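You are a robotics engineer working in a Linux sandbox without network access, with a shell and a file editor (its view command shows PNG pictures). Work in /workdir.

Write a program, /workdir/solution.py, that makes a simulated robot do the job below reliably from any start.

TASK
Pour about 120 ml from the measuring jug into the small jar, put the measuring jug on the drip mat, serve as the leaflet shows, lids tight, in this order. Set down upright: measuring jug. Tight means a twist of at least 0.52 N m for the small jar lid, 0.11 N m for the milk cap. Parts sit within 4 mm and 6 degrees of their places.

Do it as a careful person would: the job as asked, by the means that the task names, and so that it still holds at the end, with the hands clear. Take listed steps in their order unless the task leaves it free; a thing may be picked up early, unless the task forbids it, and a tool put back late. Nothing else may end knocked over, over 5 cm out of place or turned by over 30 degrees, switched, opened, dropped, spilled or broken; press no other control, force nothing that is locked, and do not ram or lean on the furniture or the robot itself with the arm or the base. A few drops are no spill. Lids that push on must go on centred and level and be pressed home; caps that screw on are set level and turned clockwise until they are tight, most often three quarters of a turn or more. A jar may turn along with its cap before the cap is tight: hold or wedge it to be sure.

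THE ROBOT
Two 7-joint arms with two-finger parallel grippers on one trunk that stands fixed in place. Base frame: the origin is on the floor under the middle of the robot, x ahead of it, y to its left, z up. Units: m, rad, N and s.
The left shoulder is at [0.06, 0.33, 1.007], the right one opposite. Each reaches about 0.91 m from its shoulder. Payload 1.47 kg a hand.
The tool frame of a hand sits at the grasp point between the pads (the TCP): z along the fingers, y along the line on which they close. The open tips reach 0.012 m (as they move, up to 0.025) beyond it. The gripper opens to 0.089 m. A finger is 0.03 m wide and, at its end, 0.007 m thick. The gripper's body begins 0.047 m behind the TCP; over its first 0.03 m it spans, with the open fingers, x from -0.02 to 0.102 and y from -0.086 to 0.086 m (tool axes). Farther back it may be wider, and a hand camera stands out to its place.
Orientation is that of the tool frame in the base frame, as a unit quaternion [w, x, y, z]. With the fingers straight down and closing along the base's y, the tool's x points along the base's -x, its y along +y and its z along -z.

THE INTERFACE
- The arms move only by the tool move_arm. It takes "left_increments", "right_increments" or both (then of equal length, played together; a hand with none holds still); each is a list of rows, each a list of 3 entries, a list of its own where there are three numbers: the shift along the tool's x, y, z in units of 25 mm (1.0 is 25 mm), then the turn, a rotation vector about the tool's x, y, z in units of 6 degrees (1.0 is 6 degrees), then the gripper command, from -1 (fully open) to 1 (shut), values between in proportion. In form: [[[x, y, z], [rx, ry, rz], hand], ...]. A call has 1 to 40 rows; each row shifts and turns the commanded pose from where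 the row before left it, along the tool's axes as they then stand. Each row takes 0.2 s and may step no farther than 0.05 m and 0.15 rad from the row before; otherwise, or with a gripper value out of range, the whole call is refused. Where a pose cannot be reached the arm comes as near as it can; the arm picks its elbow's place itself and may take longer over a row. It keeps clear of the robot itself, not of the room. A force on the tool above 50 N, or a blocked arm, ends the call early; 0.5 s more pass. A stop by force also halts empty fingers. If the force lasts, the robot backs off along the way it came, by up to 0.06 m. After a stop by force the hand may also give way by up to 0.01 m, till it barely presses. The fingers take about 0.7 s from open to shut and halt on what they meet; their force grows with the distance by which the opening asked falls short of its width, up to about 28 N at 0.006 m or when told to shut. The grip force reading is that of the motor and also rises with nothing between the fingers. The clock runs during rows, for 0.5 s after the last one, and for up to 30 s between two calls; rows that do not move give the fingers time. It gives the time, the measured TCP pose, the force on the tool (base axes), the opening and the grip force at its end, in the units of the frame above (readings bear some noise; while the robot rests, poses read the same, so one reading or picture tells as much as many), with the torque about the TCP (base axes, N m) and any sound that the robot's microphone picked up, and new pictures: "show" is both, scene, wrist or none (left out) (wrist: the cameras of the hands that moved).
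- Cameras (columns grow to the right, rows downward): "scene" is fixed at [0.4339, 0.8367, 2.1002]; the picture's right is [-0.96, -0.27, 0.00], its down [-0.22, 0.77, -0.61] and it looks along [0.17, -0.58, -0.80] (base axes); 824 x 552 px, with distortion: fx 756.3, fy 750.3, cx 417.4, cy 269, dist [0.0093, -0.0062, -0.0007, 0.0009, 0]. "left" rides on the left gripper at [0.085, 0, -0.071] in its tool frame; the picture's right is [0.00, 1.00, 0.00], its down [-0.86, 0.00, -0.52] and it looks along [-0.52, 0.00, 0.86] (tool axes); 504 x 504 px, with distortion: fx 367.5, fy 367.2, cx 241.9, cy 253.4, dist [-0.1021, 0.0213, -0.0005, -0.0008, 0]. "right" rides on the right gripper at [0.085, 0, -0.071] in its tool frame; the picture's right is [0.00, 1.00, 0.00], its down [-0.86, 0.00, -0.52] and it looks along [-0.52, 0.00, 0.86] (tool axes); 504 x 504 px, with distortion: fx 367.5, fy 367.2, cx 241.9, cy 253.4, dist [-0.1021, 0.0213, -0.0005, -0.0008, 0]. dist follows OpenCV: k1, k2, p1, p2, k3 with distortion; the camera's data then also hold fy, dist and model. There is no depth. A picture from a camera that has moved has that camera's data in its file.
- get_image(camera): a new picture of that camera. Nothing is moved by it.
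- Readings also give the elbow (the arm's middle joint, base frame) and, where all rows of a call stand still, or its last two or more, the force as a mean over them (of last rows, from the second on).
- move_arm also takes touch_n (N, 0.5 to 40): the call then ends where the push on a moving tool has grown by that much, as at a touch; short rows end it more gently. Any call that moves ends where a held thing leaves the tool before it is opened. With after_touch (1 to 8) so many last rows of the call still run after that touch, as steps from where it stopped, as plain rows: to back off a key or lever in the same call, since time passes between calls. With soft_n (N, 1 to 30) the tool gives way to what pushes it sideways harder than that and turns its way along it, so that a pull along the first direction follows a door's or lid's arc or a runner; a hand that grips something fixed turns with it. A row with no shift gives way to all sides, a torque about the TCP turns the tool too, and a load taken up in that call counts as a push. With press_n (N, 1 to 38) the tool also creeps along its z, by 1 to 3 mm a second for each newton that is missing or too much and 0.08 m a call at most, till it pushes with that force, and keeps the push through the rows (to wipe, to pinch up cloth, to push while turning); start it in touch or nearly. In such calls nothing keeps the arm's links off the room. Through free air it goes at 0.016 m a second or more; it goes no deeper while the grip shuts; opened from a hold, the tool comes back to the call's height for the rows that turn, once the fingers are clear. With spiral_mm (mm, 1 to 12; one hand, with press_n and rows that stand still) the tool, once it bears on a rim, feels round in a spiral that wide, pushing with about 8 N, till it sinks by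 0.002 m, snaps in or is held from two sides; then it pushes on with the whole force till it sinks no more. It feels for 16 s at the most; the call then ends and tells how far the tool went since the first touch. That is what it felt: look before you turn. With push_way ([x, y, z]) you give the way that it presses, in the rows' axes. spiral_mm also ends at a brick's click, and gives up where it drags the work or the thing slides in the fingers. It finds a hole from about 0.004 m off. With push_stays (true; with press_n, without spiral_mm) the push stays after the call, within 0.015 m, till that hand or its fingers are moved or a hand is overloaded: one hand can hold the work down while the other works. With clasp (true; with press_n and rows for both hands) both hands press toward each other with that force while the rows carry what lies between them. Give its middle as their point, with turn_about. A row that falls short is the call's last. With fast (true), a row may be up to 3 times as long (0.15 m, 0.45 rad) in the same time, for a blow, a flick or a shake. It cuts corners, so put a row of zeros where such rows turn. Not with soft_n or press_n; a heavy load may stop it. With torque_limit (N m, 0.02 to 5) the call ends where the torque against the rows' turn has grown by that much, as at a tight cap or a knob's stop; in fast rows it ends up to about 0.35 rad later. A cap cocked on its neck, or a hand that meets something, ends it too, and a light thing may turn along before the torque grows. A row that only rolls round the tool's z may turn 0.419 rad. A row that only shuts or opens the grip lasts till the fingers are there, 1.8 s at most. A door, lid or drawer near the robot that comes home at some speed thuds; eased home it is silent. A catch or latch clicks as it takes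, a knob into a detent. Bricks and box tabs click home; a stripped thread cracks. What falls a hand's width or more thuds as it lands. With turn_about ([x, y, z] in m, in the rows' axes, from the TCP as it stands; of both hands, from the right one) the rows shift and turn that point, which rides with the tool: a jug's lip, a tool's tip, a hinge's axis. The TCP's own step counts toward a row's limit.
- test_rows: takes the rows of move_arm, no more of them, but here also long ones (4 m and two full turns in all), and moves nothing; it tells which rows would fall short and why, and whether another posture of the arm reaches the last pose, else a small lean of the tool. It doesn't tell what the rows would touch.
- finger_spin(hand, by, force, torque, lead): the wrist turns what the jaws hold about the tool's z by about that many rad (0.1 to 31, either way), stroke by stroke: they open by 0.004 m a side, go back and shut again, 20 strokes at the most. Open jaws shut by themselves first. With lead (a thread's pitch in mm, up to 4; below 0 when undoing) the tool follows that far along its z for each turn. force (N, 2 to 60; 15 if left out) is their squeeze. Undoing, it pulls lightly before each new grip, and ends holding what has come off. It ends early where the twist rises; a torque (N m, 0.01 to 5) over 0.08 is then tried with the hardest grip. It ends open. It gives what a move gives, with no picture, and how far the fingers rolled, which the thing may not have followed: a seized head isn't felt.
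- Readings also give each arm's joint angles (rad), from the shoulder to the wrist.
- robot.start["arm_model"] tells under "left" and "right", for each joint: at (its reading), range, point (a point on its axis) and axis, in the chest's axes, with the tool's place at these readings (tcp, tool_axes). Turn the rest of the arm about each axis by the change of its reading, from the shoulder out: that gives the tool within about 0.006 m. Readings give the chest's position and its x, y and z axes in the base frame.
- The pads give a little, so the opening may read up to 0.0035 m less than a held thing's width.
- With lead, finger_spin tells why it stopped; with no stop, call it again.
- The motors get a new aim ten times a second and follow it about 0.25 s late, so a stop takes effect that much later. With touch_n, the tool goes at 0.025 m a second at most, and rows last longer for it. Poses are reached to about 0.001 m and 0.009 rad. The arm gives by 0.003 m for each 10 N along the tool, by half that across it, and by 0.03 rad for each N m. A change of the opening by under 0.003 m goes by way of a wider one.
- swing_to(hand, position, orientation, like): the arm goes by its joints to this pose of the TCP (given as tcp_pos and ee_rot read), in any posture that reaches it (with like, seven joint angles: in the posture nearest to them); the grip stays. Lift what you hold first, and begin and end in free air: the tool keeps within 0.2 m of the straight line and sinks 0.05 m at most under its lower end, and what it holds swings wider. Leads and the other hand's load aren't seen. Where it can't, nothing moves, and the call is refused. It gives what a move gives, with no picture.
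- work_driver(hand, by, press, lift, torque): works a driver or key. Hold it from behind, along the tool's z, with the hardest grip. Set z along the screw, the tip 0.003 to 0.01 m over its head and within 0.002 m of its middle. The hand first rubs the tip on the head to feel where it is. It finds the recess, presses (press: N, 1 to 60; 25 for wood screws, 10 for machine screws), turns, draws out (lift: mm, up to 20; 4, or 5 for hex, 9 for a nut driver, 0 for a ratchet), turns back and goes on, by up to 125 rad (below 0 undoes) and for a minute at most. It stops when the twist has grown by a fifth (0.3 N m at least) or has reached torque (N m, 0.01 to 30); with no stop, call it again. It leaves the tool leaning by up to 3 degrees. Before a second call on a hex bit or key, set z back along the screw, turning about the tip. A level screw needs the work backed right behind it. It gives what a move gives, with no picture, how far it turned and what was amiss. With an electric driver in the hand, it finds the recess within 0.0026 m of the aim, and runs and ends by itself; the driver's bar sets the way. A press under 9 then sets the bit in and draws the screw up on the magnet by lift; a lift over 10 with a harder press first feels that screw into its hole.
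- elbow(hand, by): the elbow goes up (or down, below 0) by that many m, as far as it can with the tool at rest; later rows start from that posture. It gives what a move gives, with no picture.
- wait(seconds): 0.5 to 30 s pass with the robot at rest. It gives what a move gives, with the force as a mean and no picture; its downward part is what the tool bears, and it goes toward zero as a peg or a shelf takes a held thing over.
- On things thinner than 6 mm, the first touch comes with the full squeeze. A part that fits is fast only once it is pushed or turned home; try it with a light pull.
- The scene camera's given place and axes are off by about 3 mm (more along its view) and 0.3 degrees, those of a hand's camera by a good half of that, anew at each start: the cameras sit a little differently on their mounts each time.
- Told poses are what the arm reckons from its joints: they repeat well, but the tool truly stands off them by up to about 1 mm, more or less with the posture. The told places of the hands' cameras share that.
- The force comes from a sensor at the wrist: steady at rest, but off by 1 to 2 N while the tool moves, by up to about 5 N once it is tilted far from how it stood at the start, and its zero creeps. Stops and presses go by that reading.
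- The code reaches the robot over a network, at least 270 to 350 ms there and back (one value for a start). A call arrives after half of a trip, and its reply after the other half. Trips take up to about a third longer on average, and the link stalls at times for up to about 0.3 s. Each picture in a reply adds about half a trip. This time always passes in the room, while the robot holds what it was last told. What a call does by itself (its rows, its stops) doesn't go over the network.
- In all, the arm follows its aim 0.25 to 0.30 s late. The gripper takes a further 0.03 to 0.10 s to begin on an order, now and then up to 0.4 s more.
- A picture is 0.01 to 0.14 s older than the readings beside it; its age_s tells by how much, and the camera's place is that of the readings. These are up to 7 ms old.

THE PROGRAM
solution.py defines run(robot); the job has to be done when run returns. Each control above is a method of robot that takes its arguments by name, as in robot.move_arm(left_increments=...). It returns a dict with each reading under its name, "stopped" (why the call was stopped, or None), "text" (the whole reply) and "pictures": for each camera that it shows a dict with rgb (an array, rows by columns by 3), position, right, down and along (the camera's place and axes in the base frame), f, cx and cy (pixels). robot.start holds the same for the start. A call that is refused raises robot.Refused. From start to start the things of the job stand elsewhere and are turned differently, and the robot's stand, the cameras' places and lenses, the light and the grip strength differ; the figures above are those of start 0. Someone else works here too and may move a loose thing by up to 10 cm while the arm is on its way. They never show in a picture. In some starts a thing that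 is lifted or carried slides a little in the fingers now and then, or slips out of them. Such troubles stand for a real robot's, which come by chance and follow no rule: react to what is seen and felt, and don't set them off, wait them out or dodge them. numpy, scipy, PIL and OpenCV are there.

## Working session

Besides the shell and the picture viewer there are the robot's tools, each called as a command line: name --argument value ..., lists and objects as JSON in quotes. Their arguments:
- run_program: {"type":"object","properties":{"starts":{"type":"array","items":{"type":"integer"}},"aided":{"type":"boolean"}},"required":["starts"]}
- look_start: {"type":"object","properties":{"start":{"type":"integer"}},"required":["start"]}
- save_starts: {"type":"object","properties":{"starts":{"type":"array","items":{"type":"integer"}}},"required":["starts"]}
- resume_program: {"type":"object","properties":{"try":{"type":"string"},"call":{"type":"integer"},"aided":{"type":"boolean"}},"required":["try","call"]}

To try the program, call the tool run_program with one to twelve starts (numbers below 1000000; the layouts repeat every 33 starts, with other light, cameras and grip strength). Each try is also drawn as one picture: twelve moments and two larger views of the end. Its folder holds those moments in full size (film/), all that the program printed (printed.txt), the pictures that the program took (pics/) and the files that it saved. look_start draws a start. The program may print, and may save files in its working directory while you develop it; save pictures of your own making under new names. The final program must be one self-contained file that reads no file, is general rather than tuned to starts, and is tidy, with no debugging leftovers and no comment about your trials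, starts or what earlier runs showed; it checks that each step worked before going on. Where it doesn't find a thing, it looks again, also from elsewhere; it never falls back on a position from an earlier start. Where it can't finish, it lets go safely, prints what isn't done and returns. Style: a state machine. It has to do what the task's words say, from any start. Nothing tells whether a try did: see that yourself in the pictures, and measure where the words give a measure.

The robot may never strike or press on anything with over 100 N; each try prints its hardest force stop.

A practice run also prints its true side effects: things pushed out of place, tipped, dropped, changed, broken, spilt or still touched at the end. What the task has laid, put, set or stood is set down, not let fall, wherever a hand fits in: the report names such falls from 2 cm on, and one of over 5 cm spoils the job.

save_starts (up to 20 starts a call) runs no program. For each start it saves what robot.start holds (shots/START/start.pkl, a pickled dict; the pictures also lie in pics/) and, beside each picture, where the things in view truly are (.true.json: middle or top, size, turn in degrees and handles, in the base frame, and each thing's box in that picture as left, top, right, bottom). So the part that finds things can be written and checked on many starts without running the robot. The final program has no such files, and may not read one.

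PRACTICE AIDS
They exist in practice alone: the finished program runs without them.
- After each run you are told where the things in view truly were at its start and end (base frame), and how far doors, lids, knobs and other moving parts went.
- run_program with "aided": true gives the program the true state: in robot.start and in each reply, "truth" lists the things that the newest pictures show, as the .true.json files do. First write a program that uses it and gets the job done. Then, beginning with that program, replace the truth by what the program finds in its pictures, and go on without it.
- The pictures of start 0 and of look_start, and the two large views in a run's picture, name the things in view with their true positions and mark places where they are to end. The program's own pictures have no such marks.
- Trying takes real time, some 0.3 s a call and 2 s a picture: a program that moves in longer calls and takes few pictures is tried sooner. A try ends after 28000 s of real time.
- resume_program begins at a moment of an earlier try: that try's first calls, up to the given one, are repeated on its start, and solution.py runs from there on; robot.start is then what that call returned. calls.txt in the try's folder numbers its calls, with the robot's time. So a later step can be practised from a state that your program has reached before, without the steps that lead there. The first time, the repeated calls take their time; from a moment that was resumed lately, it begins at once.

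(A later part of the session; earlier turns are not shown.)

```bash
cd /workdir && cat src/45_skills.py
```

```text
# ------------------------------------------------------------------------------------------------- skills

APPROACH, HOVER, HEADROOM = 0.06, 0.045, 0.165
ASKEW = 10
CAMERA_PLACE, CAMERA_PITCH = np.array([0.085, 0, -0.071]), 31
# The points, as offsets from the board, at which the left and the right hand look to see the whole counter.
OVERVIEW = [[(0.15, 0.08), (-0.14, 0.0), (-0.13, 0.27)], [(0.14, -0.1), (-0.15, -0.1), (-0.14, -0.37)]]
# The angles by which a hand may turn a lid in one stroke, and how much less welcome each of them is.
SWEEPS = {200: 0, 120: 0.5, 70: 1.5, 30: 4}
# A hand that winds a lid down needs this much room under it.
SINKING = 0.007
# Where a part is tried, one after the other, round the place where its hole is seen.
FEELERS = np.vstack([0 * X, 0.001 * direction(np.arange(6) * 60), 0.002 * direction(np.arange(9) * 40)])


class Choice:
    """A planned way to pick a thing up."""

    def __init__(self, arm, grasp, plan, cost):
        self.arm, self.grasp, self.plan, self.cost = arm, grasp, plan, cost


def cheapest(options):
    return sorted(options, key=lambda option: option.cost)


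def best_by_grasp(plans):
    return {plan.grasp: plan for plan in reversed(plans)}


def varied(plans, count):
    """The best few of some plans that differ clearly in where they put the hand."""
    chosen = []
    for plan in plans:
        if all(norm(turn_between(plan.stroke[-1], other.stroke[-1])) > 0.6 for other in chosen):
            chosen.append(plan)
    return chosen[:count]


def squeeze(arm, thing, grasp):
    arm.grip(0)
    if not -0.006 < arm.width - grasp.width < 0.004 or arm.width < grasp.width / 2:
        raise Astray(thing, f"the fingers shut to {arm.width / MM:.0f} mm")


def reach_in(arm, thing, tool):
    """Moves the open fingers round a thing, feeling for anything in their way."""
    for force in 7, 12:
        if not arm.probe(tool, step=0.005, touch_n=force)["stopped"] or apart(arm.pose, tool) < 0.0025:
            return
    raise Astray(thing, "the fingers met something on their way")


def lying(part, spots):
    """Poses in which a part lies on its side at one of some spots."""
    pose = turned(frame((part.radius + 0.005) * Z), X, 90) @ frame(-part.height / 2 * Z)
    return [frame(spot, yaw) @ pose @ frame(yaw=roll)
            for spot in spots for yaw in ALL_ROUND[::2] for roll in ROLLS.get(part, (0,))]


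def landing(arm):
    """The tool's poses in the frame of a target; a jug that hangs askew lands on its edge and is rolled upright."""
    pose = arm.pose @ arm.hold
    if arm.held is not JUG or lean_of(pose) < ASKEW:
        return [inverse(arm.hold)]
    edge = -0.033 * direction(heading_of(pose[2, :3]))
    return [turned(inverse(arm.hold), np.cross(Z, edge), lean, edge) for lean in np.linspace(lean_of(pose), 0, 6)]


class Astray(Setback):
    """A thing is not as it was believed to be, and has to be looked for."""

    def __init__(self, thing, sign):
        super().__init__(f"the {thing.name} is in doubt: {sign}")
        self.thing = thing


class Twist:
    """A hand at a lid, which it turns stroke by stroke about the vertical through its centre."""

    def __init__(self, arm, thing, plan, centre):
        self.arm, self.thing, self.grasp, self.centre = arm, thing, plan.grasp, centre
        self.sense, self.sweep = np.sign(plan.sweep), abs(plan.sweep)
        self.start = shifted(plan.stroke[1], centre - plan.centre + SINKING * Z)
        self.idle = self.home = 0.0

    @property
    def angle(self):
        """How far the hand has come in this stroke."""
        return (self.sense * yaw_of(self.arm.pose @ inverse(self.start)) + 60) % 360 - 60

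    @property
    def resistance(self):
        """The torque against the turn."""
        lever = origin(self.arm.pose) - self.centre
        return -self.sense * (self.arm.reading("moment") + np.cross(lever, self.arm.reading("force")))[2] - self.idle

    def grip(self, rise=0.0):
        """Takes a new grip at the beginning of the stroke."""
        self.arm.grip(self.grasp.opening)
        self.arm.way_out = HOVER * Z
        if abs(self.angle) > 2:
            self.turn(-self.angle)
            self.arm.settle()
        reach_in(self.arm, self.thing, shifted(self.start, rise * Z))
        self.idle += self.resistance
        squeeze(self.arm, self.thing, self.grasp)

    def turn(self, angle, pace=8, lead=0.0, **options):
        """Turns by pace degrees a row and rises by lead a turn; tells whether the turn was stopped."""
        arm, count = self.arm, int(np.ceil(abs(angle) / pace))
        up = arm.pose[2, :3]
        if "press_n" in options:
            options["push_way"] = (-up).tolist()
        row = [(up * angle / count * lead / 360 / 0.025).tolist(), (up * self.sense * angle / count / 6).tolist(),
               arm.command()]
        pivot = apply(inverse(arm.pose), np.append(self.centre[:2], arm.pose[2, 3]))
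        return bool(arm.play([row] * count, turn_about=pivot.tolist(), **options)["stopped"])

    def break_loose(self):
        """Turns by short steps, as pads at rest hold better than sliding ones, until the torque has come and gone."""
        peak = 0.0
        while self.angle < min(self.sweep, 80) - 5 and (peak < 0.5 or self.resistance > 0.3):
            if self.turn(7, pace=2.5):
                break
            peak = max(peak, self.resistance)

    def bear_down(self):
        """Makes a stroke with a push that grows as far as the pads hold; tells the torques on the way."""
        self.grip(self.home)
        arm, torques = self.arm, [0.0]
        strength, height = float(arm.reading("grasp_force")), arm.pose[2, 3]
        for share in np.linspace(0.54, 0.8, 7):
            self.turn(min(self.sweep / 7, 12), pace=2, press_n=min(share * strength, 30), push_stays=True)
            if arm.pose[2, 3] < height - 0.005:
                break
            torques.append(self.resistance)
        arm.stay(4, press_n=1, push_way=(-arm.pose[2, :3]).tolist())
        return torques

    def turn_back(self):
        """Makes a stroke the other way round."""
        self.arm.grip(self.grasp.opening)
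        self.turn(self.sweep - self.angle)
        squeeze(self.arm, self.thing, self.grasp)
        self.turn(-self.sweep, lead=-0.003)

    def leave(self):
        self.arm.grip(self.grasp.opening)
        self.arm.withdraw()


class Skills:
    """Looking, picking, placing and screwing. Each skill checks its outcome and raises Setback if it is amiss."""

    def __init__(self, robot):
        self.robot = robot
        readings = dict(robot.start)
        self.left, self.right = self.arms = [Arm(robot, name, readings) for name in ("left", "right")]
        self.left.other, self.right.other = self.right, self.left
        self.eyes = Eyes(robot, self.arms)
        self.room = None
        self.confirmed = set()
        self.rests = {arm: self.rest_posture(arm.model) for arm in self.arms}

    def holding(self, thing):
        return next((arm for arm in self.arms if arm.held is thing), None)

    # Getting about

    @staticmethod
    def rest_posture(model):
        """The posture in which an arm waits beside the robot."""
        postures = model.solve(tool_pose((0.2, 0.62 * model.side, 1.22), 50 * model.side, 90)[None])[0]
        return postures[np.argmin(model.strain(postures) + abs(postures[:, [2, 4]]).sum(1))]

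    def resting(self, arm):
        """The outline of an arm once it has made room."""
        return arm.outline() if arm.held else arm.outline(self.rests[arm], hand_balls([OPEN]))

    def travel(self, arm, posture):
        up, upright = arm.pose[2, :3], None
        if arm.held and lean_of(arm.pose @ arm.hold) < 45 and arm.model.tool(posture)[2, :3] @ up > 0.96:
            upright = (up, 22 if arm.held in (JUG, JAR) else 50)
        return arm.travel(posture, self.room.blocks(), upright)

    def leave_the_way(self, arm):
        """Takes an arm to its rest, or with its load to its side of the counter; tells whether there was a way."""
        if not arm.held:
            return abs(arm.posture - self.rests[arm]).max() < 0.25 or self.travel(arm, self.rests[arm])
        spot = np.array([self.room.centre[0] + COUNTER_EDGE + 0.1, 0.52 * arm.model.side, COUNTER + HEADROOM + 0.03])
        tool = shifted(arm.pose, spot - origin(arm.pose @ arm.hold))
        plans = arm.rate([[turned(tool, Z, yaw, spot)] for yaw in ALL_ROUND], arm.hand(), self.room.blocks())
        return any(self.travel(arm, plan.first) for plan in plans[:3])

    def park(self, arm):
        """Gets an arm out of the way. If it is hemmed in, the other one goes first, or it feels its way back."""
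        for way in -arm.pose[:3, 2], Z, unit(arm.model.shoulder + 0.3 * Z - origin(arm.pose)):
            if self.leave_the_way(arm) or self.leave_the_way(arm.other) and self.leave_the_way(arm):
                return
            arm.probe(shifted(arm.pose, 0.025 * (Z if arm.held else way)), step=0.005, touch_n=5)
        raise Setback(f"the {arm.name} arm found no way back")

    def go(self, arm, plans, purpose):
        """Takes the arm to the beginning of the first plan that it can get to."""
        for plan in plans[:6]:
            if self.travel(arm, plan.first):
                arm.check_grip()
                return plan
        raise Setback(f"the {arm.name} arm found no way to {purpose}")

    # Looking

    def view_plans(self, arm, point, distance, slope, heading, other):
        """Plans that give the hand's camera a clear view of a point, down by slope and along heading if it can."""
        target = frame(-CAMERA_PLACE - distance * spin(-np.radians(CAMERA_PITCH) * Y) @ Z)
        tools, costs = [], []
        for way, extra in itertools.product(ALL_ROUND, (0, -slope / 4, 12)):
            tools += [tool_pose(point, way, slope + extra - CAMERA_PITCH) @ target,
                      tool_pose(point, way + 180, 180 - slope - extra - CAMERA_PITCH) @ target]
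            costs += 2 * [abs(extra) / 12 + (0 if heading is None else abs(wrap(way - heading)) / 30)]
        tools = np.array(tools)
        sights = point + (apply(tools, CAMERA_PLACE) - point)[:, None] * np.linspace(1, -0.6, 33)[:, None]
        subjects = [thing for thing in THINGS if thing.pose is not None and norm((thing.middle - point)[:2]) < 0.02]
        blocked = np.minimum(distance_to(self.room.clutter(*subjects, *FLAT), sights),
                             distance_to_balls(*other, sights)) < 0.02
        costs += 4 * blocked[:, :18].any(1) + 1.0 * blocked[:, 22:].any(1)
        return arm.rate(tools[:, None], hand_balls([OPEN]), self.room.blocks(), costs, other, breadth=30)

    def look_at(self, point, distance, slope, turn=None, arms=None):
        """A picture of a point by the free hand that suits best, turned so far from the view out of its shoulder."""
        options = []
        for arm in (arm for arm in arms or self.arms if not arm.held):
            if arm.other.held:
                self.park(arm.other)
            heading = None if turn is None else heading_of(point - arm.model.shoulder) + turn
            plans = self.view_plans(arm, point, distance, slope, heading, self.resting(arm.other))
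            if plans:
                options.append((plans[0].cost + 3 * norm(point - arm.model.shoulder), arm, plans))
        if not options:
            raise Setback("there is no viewpoint within reach")
        _, arm, plans = min(options, key=lambda option: option[0])
        self.park(arm.other)
        self.go(arm, plans, "a viewpoint")
        arm.grip(OPEN)
        return self.eyes.shoot(arm)

    def overview(self, turn=None):
        """Pictures of the whole counter."""
        return [self.look_at(self.room.centre + (x, y, 0), 0.36, 58, turn, [arm])
                for arm, points in zip(self.arms, OVERVIEW) if not arm.held for x, y in points]

    def close_up(self, thing, turn):
        return self.look_at(thing.middle, 0.19 + thing.extent * 0.8, 46, turn)

    def locate(self, thing, glimpsed=False):
        """Looks for a thing round its last place, then everywhere, and from several sides till there is no doubt."""
        pictures, agreeing = [], 0
        for turn in -30, 40, -80, 85, 0, -120:
            self.room.headroom = 0.0 if glimpsed else HEADROOM
            pictures.append(self.close_up(thing, turn) if glimpsed else self.look_at(thing.middle, 0.36, 58, turn))
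            match = self.eyes.find(thing, pictures[-4:], thing.middle)
            close = match and glimpsed and norm(apply(match.pose, thing.height / 2 * Z) - thing.middle) < 0.03
            clear = close and match.quality > SURE - 0.07 * (thing is JAR)
            agreeing = agreeing + 1 if close and thing.has_pose(match.pose) else 0
            if agreeing > 2 and match.lines > LIKELY or clear and match.handle_seen and len(pictures) > 1:
                thing.move_to(match.pose)
                return
            if len(pictures) == 3 and not clear:
                self.room.headroom = HEADROOM
                rival = self.eyes.find(thing, self.overview(30))
                match = rival if rival and (not match or rival.quality > match.quality + 0.05) else match
            glimpsed = match is not None
            if match:
                thing.move_to(match.pose)
        raise Astray(thing, "it was not found")

    def sight(self, thing, *pictures):
        """Brings a thing's pose up to date from close pictures; a doubt that was just dispelled is not raised anew."""
        match, doubt = self.eyes.track(thing, pictures, thing.pose), None
        if match.lines < 0.25:
            doubt = "it is not seen in its place"
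        elif apart(match.pose, thing.pose) > 0.01 or norm(turn_between(thing.pose, match.pose)) > 0.3:
            doubt = "it has moved"
        elif match.lines < 0.45 and thing not in FLAT:
            rival = self.eyes.find(thing, pictures, thing.middle)
            if (rival and rival.lines > match.lines + 0.1 and apart(rival.pose, match.pose) > 0.01
                    and not (thing in SOCKETS and lean_of(rival.pose) > lean_of(thing.pose) + 45)):
                doubt = "it seems to be elsewhere"
        if not doubt:
            thing.move_to(match.pose)
        elif thing not in self.confirmed:
            raise Astray(thing, doubt)

    # Picking and placing

    def grasp_plans(self, arm, poses, options, blocks):
        """Plans to come with one of some grasps to a thing at one of some poses and lift it, the best first."""
        pairs = [(grasp, pose) for grasp in options for pose in poses if abs(pose[2] @ grasp.tool[:, 1]) < 0.14]
        if not pairs:
            return []
        tools = np.array([pose @ grasp.tool for grasp, pose in pairs])
        plans = arm.rate(np.stack([backed(tools, APPROACH), tools, shifted(tools, HOVER * Z)], 1),
                         hand_balls([options[0].opening, options[0].width]), blocks,
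                         [grasp.cost / 2 for grasp, _ in pairs], self.resting(arm.other), breadth=100)
< truncated lines 308-338 >
...  if self.travel(arm, choice.plan.first):
                self.close_on(arm, thing, choice.grasp, choice.plan.stroke[1])
                arm.take(thing, choice.grasp)
                return arm
        raise Setback(f"no hand can get at the {thing.name}")

    def pick(self, thing, choices):
        arm = self.seize(thing, choices)
        self.lift(arm)
        return arm

    def lift(self, arm):
        arm.way_out = HOVER * Z
        arm.withdraw()
        arm.check_grip()
        if arm.held is JUG:
            self.look_in_hand(arm)

    def look_in_hand(self, arm, *pictures):
        """Sees how the held thing sits in the fingers; returns the hand's own picture."""
        picture = self.eyes.shoot(arm)
        arm.check_grip()
        before, arm.hold = arm.hold, self.eyes.in_hand(arm, [picture, *pictures])
        if norm(turn_between(before, arm.hold)) > 0.2:
            arm.grasp.cost += 2
            arm.attempts = max(arm.attempts, 1)
            raise Setback(f"the {arm.held.name} has swung in the fingers")
        return picture

    def look_across(self, arm, base):
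        """The other hand's picture, if it can take one, of the held part from the side; it is lined up on the base."""
        middle, side = apply(arm.pose @ arm.hold, arm.held.height / 3 * Z), heading_of(arm.pose[:3, 1])
        holder = arm.outline(hand=hand_balls([arm.width])[:len(PALM_BALLS)])
        plans = cheapest(plan for heading in (side, side + 180)
                         for plan in self.view_plans(arm.other, middle, 0.23, 32, heading, holder))
        if arm.other.held or not any(self.travel(arm.other, plan.first) for plan in plans[:4]):
            return []
        arm.other.grip(OPEN)
        picture = self.eyes.shoot(arm.other)
        self.park(arm.other)
        match = self.eyes.settle_on(base, [picture], base.pose)
        picture.eye -= apply(match.pose @ inverse(base.pose), middle) - middle
        return [picture] if match.lines > LIKELY else []

    @staticmethod
    def lower(arm, goal):
        """Lowers the tool until what it holds bears on something; tells how far above the goal that is."""
        for _ in range(4):
            before = arm.pose[2, 3]
            reply = arm.probe(shifted(arm.pose, (goal[2, 3] - 0.005 - before) * Z), step=0.002, touch_n=4)
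            short = arm.pose[2, 3] - goal[2, 3]
            if not reply["stopped"] or short < 0.001 or before - arm.pose[2, 3] < 0.001:
                break
        arm.check_grip()
        return short

    def release(self, arm, base=None):
        """Lets go of what the hand holds, draws back and sees that the thing stays."""
        thing, pose = arm.held, arm.pose @ arm.hold
        if thing is STIRRER:
            arm.grip(arm.width + 0.002)
        arm.grip(arm.grasp.opening)
        if lean_of(pose) < 15:
            pose = frame(origin(pose), yaw_of(pose))
        if base is BOARD:
            pose[2, 3] = COUNTER + PLACES[thing][1][2, 3]
        elif base in (None, MAT, HOLDER):
            pose[2, 3] = floor_under(origin(pose), thing) + (lean_of(pose) > 45) * thing.radius
        thing.pose, thing.base = pose, base
        arm.held, arm.way_out = None, -APPROACH * arm.pose[:3, 2]
        arm.withdraw()
        self.sight(thing, self.eyes.shoot(arm))

    def place_plans(self, arm, targets, base=None):
        """Plans to put the held thing at one of the targets and draw back, the best first."""
        targets = [target for target in arm.held.alike(targets) if abs(target[2, :3] @ arm.hold[1, :3]) < 0.2]
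        tools = [shifted(np.reshape(targets, (-1, 4, 4)) @ tool, 0.002 * Z) for tool in landing(arm)]
        plans = arm.rate(np.stack([shifted(tools[0], HOVER * Z), *tools, backed(tools[-1], APPROACH)], 1),
                         hand_balls([arm.grasp.opening, arm.grasp.width]), self.room.blocks(base not in FLAT and base))
        for plan in plans:
            plan.target = targets[plan.index]
        return plans

    def hover(self, arm, targets, base):
        """Brings the held thing over one of the targets; returns that target as seen from there."""
        target = self.go(arm, self.place_plans(arm, targets, base), f"put the {arm.held.name} down").target
        picture = self.look_in_hand(arm)
        if base:
            place = inverse(base.pose) @ target
            self.sight(base, picture)
            target = base.pose @ place
        return target

    def set_down(self, arm, targets, base=None):
        """Puts the held thing down at one of the targets."""
        goal, *roll = self.hover(arm, targets, base) @ np.array(landing(arm))
        leeway = 0.02 if roll else 0.01
        arm.way_out = HOVER * Z
        arm.move(shifted(goal, (leeway + 0.002) * Z), step=0.01)
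        short = self.lower(arm, goal)
        if short > leeway:
            raise Setback(f"the {arm.held.name} met something on its way down")
        if roll:
            arm.probe(*shifted(np.array(roll), (short + 0.001) * Z), turn=0.05, touch_n=10)
        self.release(arm, base)

    def insert(self, arm, base, place):
        """Lowers the held part into a place and lets go of it; a second attempt begins with a look from the side."""
        part, again = arm.held, arm.attempts > 0
        arm.attempts += 1
        target = self.hover(arm, [base.pose @ place], base)
        depth = base.height - place[2, 3]
        side_views = self.look_across(arm, base) if again else []
        if side_views:
            self.look_in_hand(arm, *side_views)
        arm.way_out = HOVER * Z
        arm.move(shifted(target @ inverse(arm.hold), (depth + 0.008) * Z), step=0.008)
        self.sight(base, self.eyes.shoot(arm) if side_views else self.look_in_hand(arm))
        goal = shifted(arm.pose, origin(base.pose @ place) - origin(arm.pose @ arm.hold))
        for offset in FEELERS[:None if again else 7]:
            above = shifted(goal, offset + (depth + 0.003) * Z)
            for _ in range(2):
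                if norm((origin(arm.pose) - origin(above))[:2]) > 0.0003:
                    arm.move(above, step=0.004)
                    arm.settle()
            short = self.lower(arm, goal)
            if short < (depth + PROUD.get(part, 0)) / 2:
                self.release(arm, base)
                return
            arm.move(shifted(arm.pose, 0.004 * Z), step=0.004)
            goal = shifted(goal, max(short - depth, 0) * Z)
        raise Setback(f"the {part.name} did not go into its place")

    def straighten(self, part):
        """Stands garnish upright that leans in its hole."""
        arm = self.seize(part, self.choices(part, GRASPS[part], [part.pose]))
        pose = arm.pose @ arm.hold
        arm.move(turned(arm.pose, np.cross(pose[:3, 2], Z), lean_of(pose), apply(pose, 0.011 * Z)), turn=0.02)
        arm.settle()
        self.release(arm, BOARD)

    def bare_spots(self, thing, near, count):
        """Spots where a thing can be put down for a while."""
        return self.room.free_spots(thing.radius + 0.025, near, [(self.left.model.shoulder, 0.63)], thing)[:count]

    def standing(self, thing, spots):
        """Poses in which a thing stands at one of some spots, with its handle clear of other things."""
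        if thing not in HANDLES:
            return [frame(spot) for spot in spots]
        poses, clutter = [frame(spot, yaw) for spot in spots for yaw in ALL_ROUND], self.room.clutter(thing)
        return [pose for pose in poses if distance_to(clutter, apply(pose, (0.06, 0, 0.025))) > 0.025]

    @staticmethod
    def grasps_of(part):
        return GRASPS[part] if part.upright else (FLIPPED if lean_of(part.pose) > 120 else FALLEN).get(part, [])

    def rearrange(self, part, toll):
        """Stands a part on a bare spot. Where that saves more than toll, it is only laid the right way for that."""
        options = []
        for count in 3, 12:
            spots = self.bare_spots(part, part.middle, count)
            if lean_of(part.pose) < 120:
                targets = self.standing(part, spots)
                options.append((self.choices(part, self.grasps_of(part), targets), targets, 0))
            if lean_of(part.pose) > 45:
                poses = part.alike(lying(part, spots))
                plans = cheapest(plan for arm in self.arms
                                 for plan in self.grasp_plans(arm, poses, FALLEN[part], self.room.blocks(part)))
                targets = [plan.pose for plan in plans if plan.cost < plans[0].cost + 1.5]
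                choices = self.choices(part, self.grasps_of(part) + ACROSS.get(part, []), targets)
                options.append((choices, targets, toll))
            ways = [(choices[0].cost + detour, choices, targets) for choices, targets, detour in options if choices]
            if ways:
                _, choices, targets = min(ways, key=lambda way: way[0])
                self.set_down(self.pick(part, choices), targets)
                if part in HANDLES or not part.upright:
                    self.locate(part, glimpsed=True)
                return
        raise Setback(f"no hand can get at the {part.name}")

    def fetch(self, part):
        """Picks a part up so that it can go to its place, after rearranging it if need be; returns the arm."""
        base, place = PLACES[part]
        for toll in 5, 20, 20, 20:
            if part.upright or part in SOCKETS:
                choices = self.choices(part, self.grasps_of(part), [base.pose @ place], [base not in FLAT and base])
                if choices or part in SOCKETS:
                    return self.pick(part, choices)
            self.rearrange(part, toll)
        raise Setback(f"no hand can take the {part.name} to its place")

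    # Screwing

    def twist_plans(self, arm, lid, centre, sense, other, sweeps=tuple(SWEEPS)):
        """Plans to grip a lid and turn it (sense 1: anticlockwise) as far as the arm can in one go."""
        options = list(itertools.product(TWISTS[lid], ALL_ROUND))
        seat = frame(centre - (lid.height / 2 + SINKING) * Z)
        blocks = self.room.blocks(lid, PLACES[lid][0], lid is LID and CLOSED_JAR)
        found = []
        for sweep in sweeps:
            if found and found[0].cost < SWEEPS[sweep] + 1:
                break
            strokes = [[seat @ frame(yaw=yaw + sense * angle) @ grasp.tool for angle in np.linspace(0, sweep, 6)]
                       for grasp, yaw in options]
            strokes = [[shifted(poses[0], HOVER * Z), *poses, shifted(poses[-1], HOVER * Z)] for poses in strokes]
            plans = arm.rate(strokes, hand_balls([TWISTS[lid][0].opening]), blocks,
                             [grasp.cost + SWEEPS[sweep] for grasp, _ in options], other, breadth=50)
            for plan in plans:
                plan.grasp, plan.sweep, plan.centre = options[plan.index][0], sense * sweep, centre
            found = cheapest(found + plans)
        return found

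    def come_to_twist(self, thing, sense, holder=None):
        """Brings a hand over a lid, or over the closed jar, ready to turn it."""
        lid = CAP if thing is CAP else LID
        top = (thing.height - lid.height / 2) * Z
        if holder:
            plans = self.twist_plans(holder.other, lid, apply(thing.pose, top), sense, None)
        else:
            plans = cheapest(plan for arm in self.arms for plan in
                             self.twist_plans(arm, lid, apply(thing.pose, top), sense, self.resting(arm.other)))
        if not plans:
            raise Setback(f"no hand can turn the {lid.name}")
        arm = plans[0].arm
        if not holder:
            self.park(arm.other)
        plan = self.go(arm, [plan for plan in plans if plan.arm is arm], f"the {lid.name}")
        arm.grip(plan.grasp.opening)
        self.sight(thing, self.eyes.shoot(arm))
        twist = Twist(arm, thing, plan, apply(thing.pose, top))
        arm.move(shifted(twist.start, 0.03 * Z))
        return twist

    def hold_plans(self, jar, sense, yaws):
        """Ways to hold the jar by its handle, pointing one of some ways, while the other hand turns the lid."""
        place, options = origin(jar), list(itertools.product(JAR_BY_HANDLE, yaws))
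        tools = np.array([frame(place, yaw) @ grasp.tool for grasp, yaw in options])
        strokes = np.stack([backed(tools, APPROACH), tools], 1)
        costs = [grasp.cost + np.sqrt(abs(wrap(yaw - yaw_of(jar)))) / 10 for grasp, yaw in options]
        hand, blocks = hand_balls([JAR_BY_HANDLE[0].opening, JAR_BY_HANDLE[0].width]), self.room.blocks(CLOSED_JAR)
        found = []
        for sweep, arm in itertools.product((70, 30), self.arms):
            twists = self.twist_plans(arm, LID, place + 0.098 * Z, sense, self.resting(arm.other), [sweep])
            for twist in varied(twists, 6):
                if found and found[0].cost < twist.cost + 2:
                    break
                space = twist.space(hand_balls([twist.grasp.opening]), self.rests[arm])
                for plan in arm.other.rate(strokes, hand, blocks, costs, space, breadth=20):
                    plan.cost += twist.cost
                    plan.grasp, plan.yaw = options[plan.index]
                    found = cheapest(found + [plan])
        return found

    def turn_jar(self, turn):
        """Turns the closed jar on the spot, by its lid."""
        jar, yaw = CLOSED_JAR, yaw_of(CLOSED_JAR.pose)
        twist = self.come_to_twist(jar, np.sign(turn))
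        angle = twist.sense * (turn + wrap(yaw - yaw_of(jar.pose)))
        strokes = int(abs(angle) / twist.sweep) + 1
        for _ in range(strokes):
            twist.grip(0.004)
            before = twist.angle
            twist.turn(angle / strokes)
            twist.arm.settle()
            jar.move_to(turned(jar.pose, Z, twist.sense * (twist.angle - before)))
        twist.leave()
        self.sight(jar, self.eyes.shoot(twist.arm))

    def hold_jar(self, sense):
        """Turns the closed jar's handle toward a hand, which takes it; returns that arm, or None if out of reach.

        A lid that is yet to be tightened takes the jar along only clockwise.
        """
        jar, yaw = CLOSED_JAR, yaw_of(CLOSED_JAR.pose)
        arcs = [np.linspace(0, turn, 40) + yaw for turn in (spaced(165, 15) if sense > 0 else range(0, -360, -15))]
        yaws = [arc[-1] for arc in arcs if arc[0] == arc[-1] or distance_to(
            self.room.clutter(jar, *FLAT), origin(jar.pose) + 0.02 * Z + 0.055 * direction(arc)).min() > 0.012]
        plans = jar.upright and self.hold_plans(jar.pose, sense, yaws)
        if plans and plans[0].yaw != yaw:
            self.turn_jar(plans[0].yaw - yaw)
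            plans = self.hold_plans(jar.pose, sense, [yaw_of(jar.pose)])
        if not plans:
            return None
        arm = plans[0].arm
        self.park(arm.other)
        plans = [plan for plan in plans if plan.arm is arm and plan.yaw == plans[0].yaw]
        plan = self.go(arm, plans, "the jar's handle")
        self.close_on(arm, jar, plan.grasp, plan.stroke[1])
        return arm
```

```bash
cd /workdir && cat src/35_things.py
```

```text
# --------------------------------------------------------------------------------------------- the things

MM = 0.001
ALL_ROUND = tuple(range(0, 360, 15))


class Grasp:
    """A way to hold a thing: the gripped point and the tool's pose in the thing's frame, and the gripped width."""

    def __init__(self, point, tool, width, opening, cost):
        self.point, self.tool, self.width, self.opening, self.cost = point, tool, width, opening, cost


def grasps(point, width, beyond, pitches, best, headings=(0,), cost=0.0, slack=14):
    """Grasps of a point (mm) that lies beyond the TCP by so much; the nearer the best pitch, the better."""
    point = np.array(point) * MM
    return [Grasp(point, backed(tool_pose(point, heading, pitch), beyond * MM), width * MM,
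                  min((width + slack) * MM, OPEN), cost + abs(pitch - best) / 40)
            for heading in headings for pitch in pitches]


def spaced(reach, step):
    """Even steps from -reach to reach."""
    return np.linspace(-reach, reach, 1 + int(np.ceil(2 * reach / step - 1e-9))) if reach > 0 else np.zeros(1)


def drum(radius, low, high):
    return post((0, 0), radius * MM, low * MM, high * MM)


def slab(left, right, half_width, low, high):
    return block(((left + right) / 2 * MM, 0), (right - left) / 2 * MM, half_width * MM, low * MM, high * MM)


class Thing:
    """A thing on the counter. Its frame sits in the middle of its foot, with z upward and x toward its handle."""

    def __init__(self, name, bulk, turns=(0,)):
        self.name, self.bulk, self.turns = name, bulk, turns
        self.height = max(part[5] for part in bulk)
        self.radius = max(part[3] for part in bulk)
        self.extent = max(norm(np.array([abs(part[0]) + part[2], part[3], self.height / 2])) for part in bulk)
        self.pose = self.base = None

    def move_to(self, pose):
        """Gives the thing a new pose; what sits in it or on it goes along."""
        for rider in THINGS:
            if rider.base is self and rider.pose is not None:
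                rider.move_to(pose @ inverse(self.pose) @ rider.pose)
        self.pose = pose

    @property
    def middle(self):
        return apply(self.pose, Z * self.height / 2)

    @property
    def upright(self):
        return lean_of(self.pose) < 4

    def has_pose(self, pose):
        """Whether a pose is much the same as the thing's."""
        turn = turn_between(self.pose, pose) if len(self.turns) == 1 else self.pose[:3, 2] - pose[:3, 2]
        return apart(pose, self.pose) < 0.004 and norm(turn) < 0.1

    def alike(self, poses):
        """All poses in which the thing is placed just as in one of these."""
        return [pose @ frame(yaw=turn) for pose in poses for turn in self.turns]

    def blocks(self, pose=None):
        """The thing as obstacles."""
        pose = self.pose if pose is None else pose
        if lean_of(pose) < 4:
            return [block(apply(pose, (x, y, 0)), half_x, half_y, pose[2, 3] + low, pose[2, 3] + high, yaw_of(pose), r)
                    for x, y, half_x, half_y, low, high, _, r in self.bulk]
        level, blocks = frame(yaw=heading_of(pose[:3, 2])), []
        for x, _, half_x, half_y, low, high, _, _ in self.bulk:
            centre = apply(pose, (x, 0, (low + high) / 2))
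            a, b, c = abs((level.T @ pose)[:3, :3]) @ (half_x, half_y, (high - low) / 2)
            blocks.append(block(centre, a, b, centre[2] - c, centre[2] + c, yaw_of(level)))
        return blocks

    def balls(self, pose):
        """Balls (x, y, z, radius, softness) that cover the thing."""
        balls = []
        for x, _, half_x, half_y, low, high, _, rounding in self.bulk:
            size = np.clip(half_y, 0.01, min(0.02, max(high - low, 0.01)))
            if rounding > size:
                plan = (rounding - size) * direction(np.arange(0, 360, 45))
            else:
                plan = np.outer(x + spaced(half_x - size, 2 * size), X)
            for point, z in itertools.product(plan, (low + high) / 2 + spaced((high - low - size) / 2, 1.5 * size)):
                balls.append((*apply(pose, point + z * Z), 1.15 * size + 0.002, 0.008))
        return np.array(balls)


BOARD = Thing("serving board", [slab(-150, 150, 58, 0, 26)])
HOLDER = Thing("garnish holder", [slab(-220, 220, 32, 0, 8), slab(150, 218, 17, 0, 30), slab(51, 113, 10, 0, 18)])
MAT = Thing("drip mat", [slab(-55, 55, 55, 0, 7)])
JUG = Thing("measuring jug", [drum(38, 0, 55), drum(45, 55, 122), slab(-52, -40, 10, 105, 122),
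                              slab(42, 75, 6, 33, 118)])
JAR = Thing("small jar", [drum(32, 0, 102), slab(32, 63, 6, 17, 81)])
CLOSED_JAR = Thing("closed jar", [drum(32, 0, 105), slab(32, 63, 6, 17, 81)])
LID = Thing("jar lid", [drum(32, 0, 14)], ALL_ROUND)
BOTTLE = Thing("milk bottle", [drum(20, 0, 56), drum(13, 56, 74)], ALL_ROUND)
CAP = Thing("milk cap", [drum(17, 0, 14)], ALL_ROUND)
VIAL = Thing("syrup vial", [drum(14, 0, 62)], ALL_ROUND)
CORK = Thing("cork", [drum(7.3, 0, 9), drum(12, 9, 21)], ALL_ROUND)
STRAW = Thing("straw", [drum(6, 0, 160)], ALL_ROUND)
STIRRER = Thing("stirrer", [drum(4, 0, 130), drum(7, 130, 150)], ALL_ROUND)
TAG = Thing("order tag", [slab(-25, 25, 2.5, 0, 46)])
COLLAR = Thing("pump collar", [drum(19, 0, 18)], ALL_ROUND)
THINGS = [BOARD, HOLDER, MAT, JUG, CLOSED_JAR, JAR, LID, STRAW, STIRRER, TAG, COLLAR, VIAL, CAP, BOTTLE, CORK]
FLAT = (BOARD, HOLDER, MAT)
MAT_FLOOR = 0.004

# Where the leaflet shows each part: in or on which thing, and its pose in that thing's frame.
PLACES = {thing: (base, frame(np.array(position) * MM, yaw)) for thing, base, position, yaw in [
    (JAR, BOARD, (-90, 0, 14), 180), (LID, JAR, (0, 0, 91), 0), (BOTTLE, BOARD, (4.7, 15.6, 12), 0),
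    (CAP, BOTTLE, (0, 0, 63), 0), (VIAL, BOARD, (65.7, 20, 12), 0), (CORK, VIAL, (0, 0, 52.7), 0),
    (STRAW, BOARD, (122, 34, 4), 0), (STIRRER, BOARD, (122, -20, 4), 0), (TAG, BOARD, (40, -40.3, 14), 0)]}
PARTS = list(PLACES)
PLACES[CLOSED_JAR] = PLACES[JAR]
# Where the garnish waits in its holder.
SOCKETS = {TAG: frame((0.082, 0, 0.008)), STRAW: frame((0.164, 0, 0.008)), STIRRER: frame((0.204, 0, 0.008))}
# How much higher a closure rests before it is screwed or pressed home.
PROUD = {LID: 0.005, CAP: 0.005, CORK: 0.002}

STEEP = (90, 75, 105, 60, 120)
GRASPS = {
    JAR: grasps((0, 0, 95), 57, 13, (90, 75, 60), 90, ALL_ROUND),
    CLOSED_JAR: grasps((0, 0, 98), 64, 10, STEEP, 90, ALL_ROUND) + grasps((0, 0, 101), 64, 8, (45, 30), 90, ALL_ROUND),
    LID: grasps((0, 0, 7), 64, 14.5, (90,), 90) + grasps((0, 0, 10), 64, 16, (80, 100, 70, 110), 90, cost=1),
    BOTTLE: grasps((0, 0, 44), 40, 10, STEEP + (45, 130), 85),
    CAP: grasps((0, 0, 7), 34, 19, (90,), 90) + grasps((0, 0, 10), 34, 21, (80, 100, 70, 110), 90, cost=1),
    VIAL: grasps((0, 0, 40), 28, 14, STEEP + (45, 130), 85),
    CORK: grasps((0, 0, 15), 24, 20, STEEP, 90),
    STRAW: grasps((0, 0, 145), 12, 6, STEEP + (45, 135, 30), 80),
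    STIRRER: grasps((0, 0, 140), 14, 8, STEEP + (45, 135, 30), 80),
    TAG: grasps((0, 0, 35), 5, 14, STEEP + (45, 135), 90, (0, 180))
    + grasps((0, 0, 36), 50, 12, STEEP + (45, 135), 90, (90, 270), cost=3)}
# A jar that lies has rolled so far round its axis that the handle meets the counter.
ROLLS = {CLOSED_JAR: (-28, 208)}
OVER_THE_HANDLE = (62, -62, 118, -118)
# Grasps of a part that lies or leans, from deep to shallow, and of one that stands on its head.
SLANTED = (45, 135, 30, 150, 60, 120)
FALLEN = {part: [grasp for rank, beyond in enumerate(depths)
                 for grasp in grasps((0, 0, z), width, beyond, pitches, 90, headings, cost=1.5 * rank)]
          for part, z, width, depths, pitches, headings in [
              (BOTTLE, 30, 40, (8, 13, 18, 22), SLANTED + (90,), (0,)),
              (VIAL, 28, 28, (14, 18, 22, 26), SLANTED + (90,), (0,)), (CORK, 12, 24, (25, 27, 29), SLANTED, (0,)),
              (CAP, 7, 34, (19, 21, 23), (90, 75, 105), (0,)), (LID, 7, 64, (14.5, 17, 19), (90, 80, 100), (0,)),
              (STRAW, 110, 12, (27, 29, 31, 33), SLANTED[:4], (0,)),
              (STIRRER, 133, 14, (26, 28, 30, 32), SLANTED[:4], (0,)),
              (TAG, 28, 50, (30, 32, 34, 36), SLANTED[:4], (90, 270)),
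              (CLOSED_JAR, 55, 63.4, (12, 17), SLANTED, OVER_THE_HANDLE)]}
FALLEN[CAP] += grasps((0, 0, 14.5), 34, 19, (45, 135), 90, cost=4)
FALLEN[LID] += grasps((0, 0, 19.5), 64, 7.5, (45, 135), 90, cost=4)
ACROSS = {part: [grasp for rank, beyond in enumerate(depths) for best in (0, 180)
                 for grasp in grasps((0, 0, z), width, beyond, best + spaced(30, 15), best, headings, cost=1.5 * rank)]
          for part, z, width, depths, headings in [
              (BOTTLE, 28, 40, (8, 14), (0,)), (VIAL, 26, 28, (15, 20), (0,)), (CORK, 14, 24, (18, 23), (0,)),
              (CLOSED_JAR, 52, 63.4, (9, 12), OVER_THE_HANDLE)]}
FLIPPED = {CORK: grasps((0, 0, 5), 24, 17.5, (-45, -135), -90), CAP: grasps((0, 0, -1.5), 34, 17.5, (-45, -135), -90),
           LID: grasps((0, 0, -5.5), 64, 7.5, (-45, -135), -90)}
JAR_BY_HANDLE = (grasps((55, 0, 64), 11, 10, (15, 22, 30), 22, (180,), slack=30)
                 + grasps((55, 0, 64), 11, 10, (135, 145, 155), 150, slack=30))
JUG_BY_HANDLE = (grasps((69, 0, 80), 10, 10, (20, 35), 35, (180,), slack=24)
                 + grasps((68, 0, 95), 10, 10, (50, 65), 35, (180,), slack=24)
                 + grasps((67, 0, 103), 10, 8, (80, 95), 35, (180,), slack=24))
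JUG_ASKEW = [grasp for skew in (15, 30, 45, 60, 75) for grasp in
             grasps((69, 0, 74), 10, 13, (15, 25, 40), 30, (180 - skew, 180 + skew), cost=skew / 25, slack=18)]
JUG_BY_BODY = grasps((0, 0, 68), 78, 8, (15, 25), 20, range(-60, 61, 15), cost=1.5)
JUG_ANYHOW = (JUG_BY_HANDLE, JUG_ASKEW, JUG_BY_BODY)
TWISTS = {LID: grasps((0, 0, 14), 64, 5, (90,), 90) + grasps((0, 0, 14), 64, 6, (80, 70, 60), 90, cost=2)
          + grasps((0, 0, 18), 64, 5, (45, 30), 90, cost=2),
          CAP: grasps((0, 0, 14), 34, 13, (90,), 90) + grasps((0, 0, 14), 34, 14, (80, 70, 60), 90, cost=2)}

# The fixed things round the board, as offsets from its middle: x from and to, y from and to; then z from and to.
FURNITURE = [
    (0.02, 0.45, -0.605, -0.30, 0.9, 1.012), (0.08, 0.45, -0.56, -0.335, 1.0, 1.18), (0.3, 0.5, -0.6, -0.3, 1.0, 1.26),
    (-0.02, 0.1, -0.525, -0.37, 1.115, 1.155), (0.0, 0.02, -0.375, -0.325, 0.94, 0.99),
    (0.115, 0.38, 0.26, 0.48, 0.9, 1.1), (0.09, 0.40, 0.26, 0.48, 1.1, 1.40), (0.325, 0.5, -0.19, 0.19, 0.9, 1.2),
    (0.45, 1.0, -2.0, 2.0, 0.9, 2.0), (-0.07, 0.45, 0.55, 1.2, 0.9, 1.03), (0.15, 0.45, 0.5, 1.2, 0.9, 1.22),
    (-0.1, 0.45, -1.0, -0.6, 0.9, 0.94)]
COUNTER_EDGE = -0.295
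WORKSPACE = (0.65, 0.1)
TRUNK = [post((-0.105, 0), 0.04, 0.7, 2.0), block((0, 0), 0.2, 0.45, 0.6, 0.74)]


class Room:
    """What the arms have to keep clear of. While things are unaccounted for, they leave headroom over the counter."""

    def __init__(self, centre):
        self.centre = np.array([centre[0], centre[1], COUNTER])
        self.headroom = 0.0
        self.fixed = TRUNK + [block(self.centre + ((x0 + x1) / 2, (y0 + y1) / 2, 0), (x1 - x0) / 2, (y1 - y0) / 2,
                                    low, high) for x0, x1, y0, y1, low, high in FURNITURE]

    def clutter(self, *but):
        return self.fixed + [part for thing in THINGS if thing.pose is not None and thing not in but
                             for part in thing.blocks()]

    def blocks(self, *but):
        return [block(self.centre + (COUNTER_EDGE + 1) * X, 1, 2, 0, COUNTER + self.headroom)] + self.clutter(*but)

    def grid(self, step, margin):
        """Points all over the part of the counter where the work is done."""
        x, y = np.meshgrid(np.arange(COUNTER_EDGE + margin, 0.33, step), np.arange(-0.62, 0.55, step), indexing="ij")
        return self.centre + np.stack([x, y, 0 * x], -1)

    def free_spots(self, clearance, near, within, *but):
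        """Bare spots of the counter within reach of some points, well apart; roomy ones near a point come first."""
        spots = self.grid(0.01, 0.055).reshape(-1, 3)
        for point, reach in within:
            spots = spots[norm(spots[:, :2] - point[:2]) < reach]
        room = np.minimum(distance_to(self.clutter(*but), spots, 0.2) - clearance, 0.04)
        order = np.argsort(norm(spots - near) - 4 * room)
        spots = spots[order[room[order] > 0]]
        chosen = []
        while len(spots):
            chosen.append(spots[0])
            spots = spots[norm(spots - spots[0]) > 0.045]
        return chosen
```

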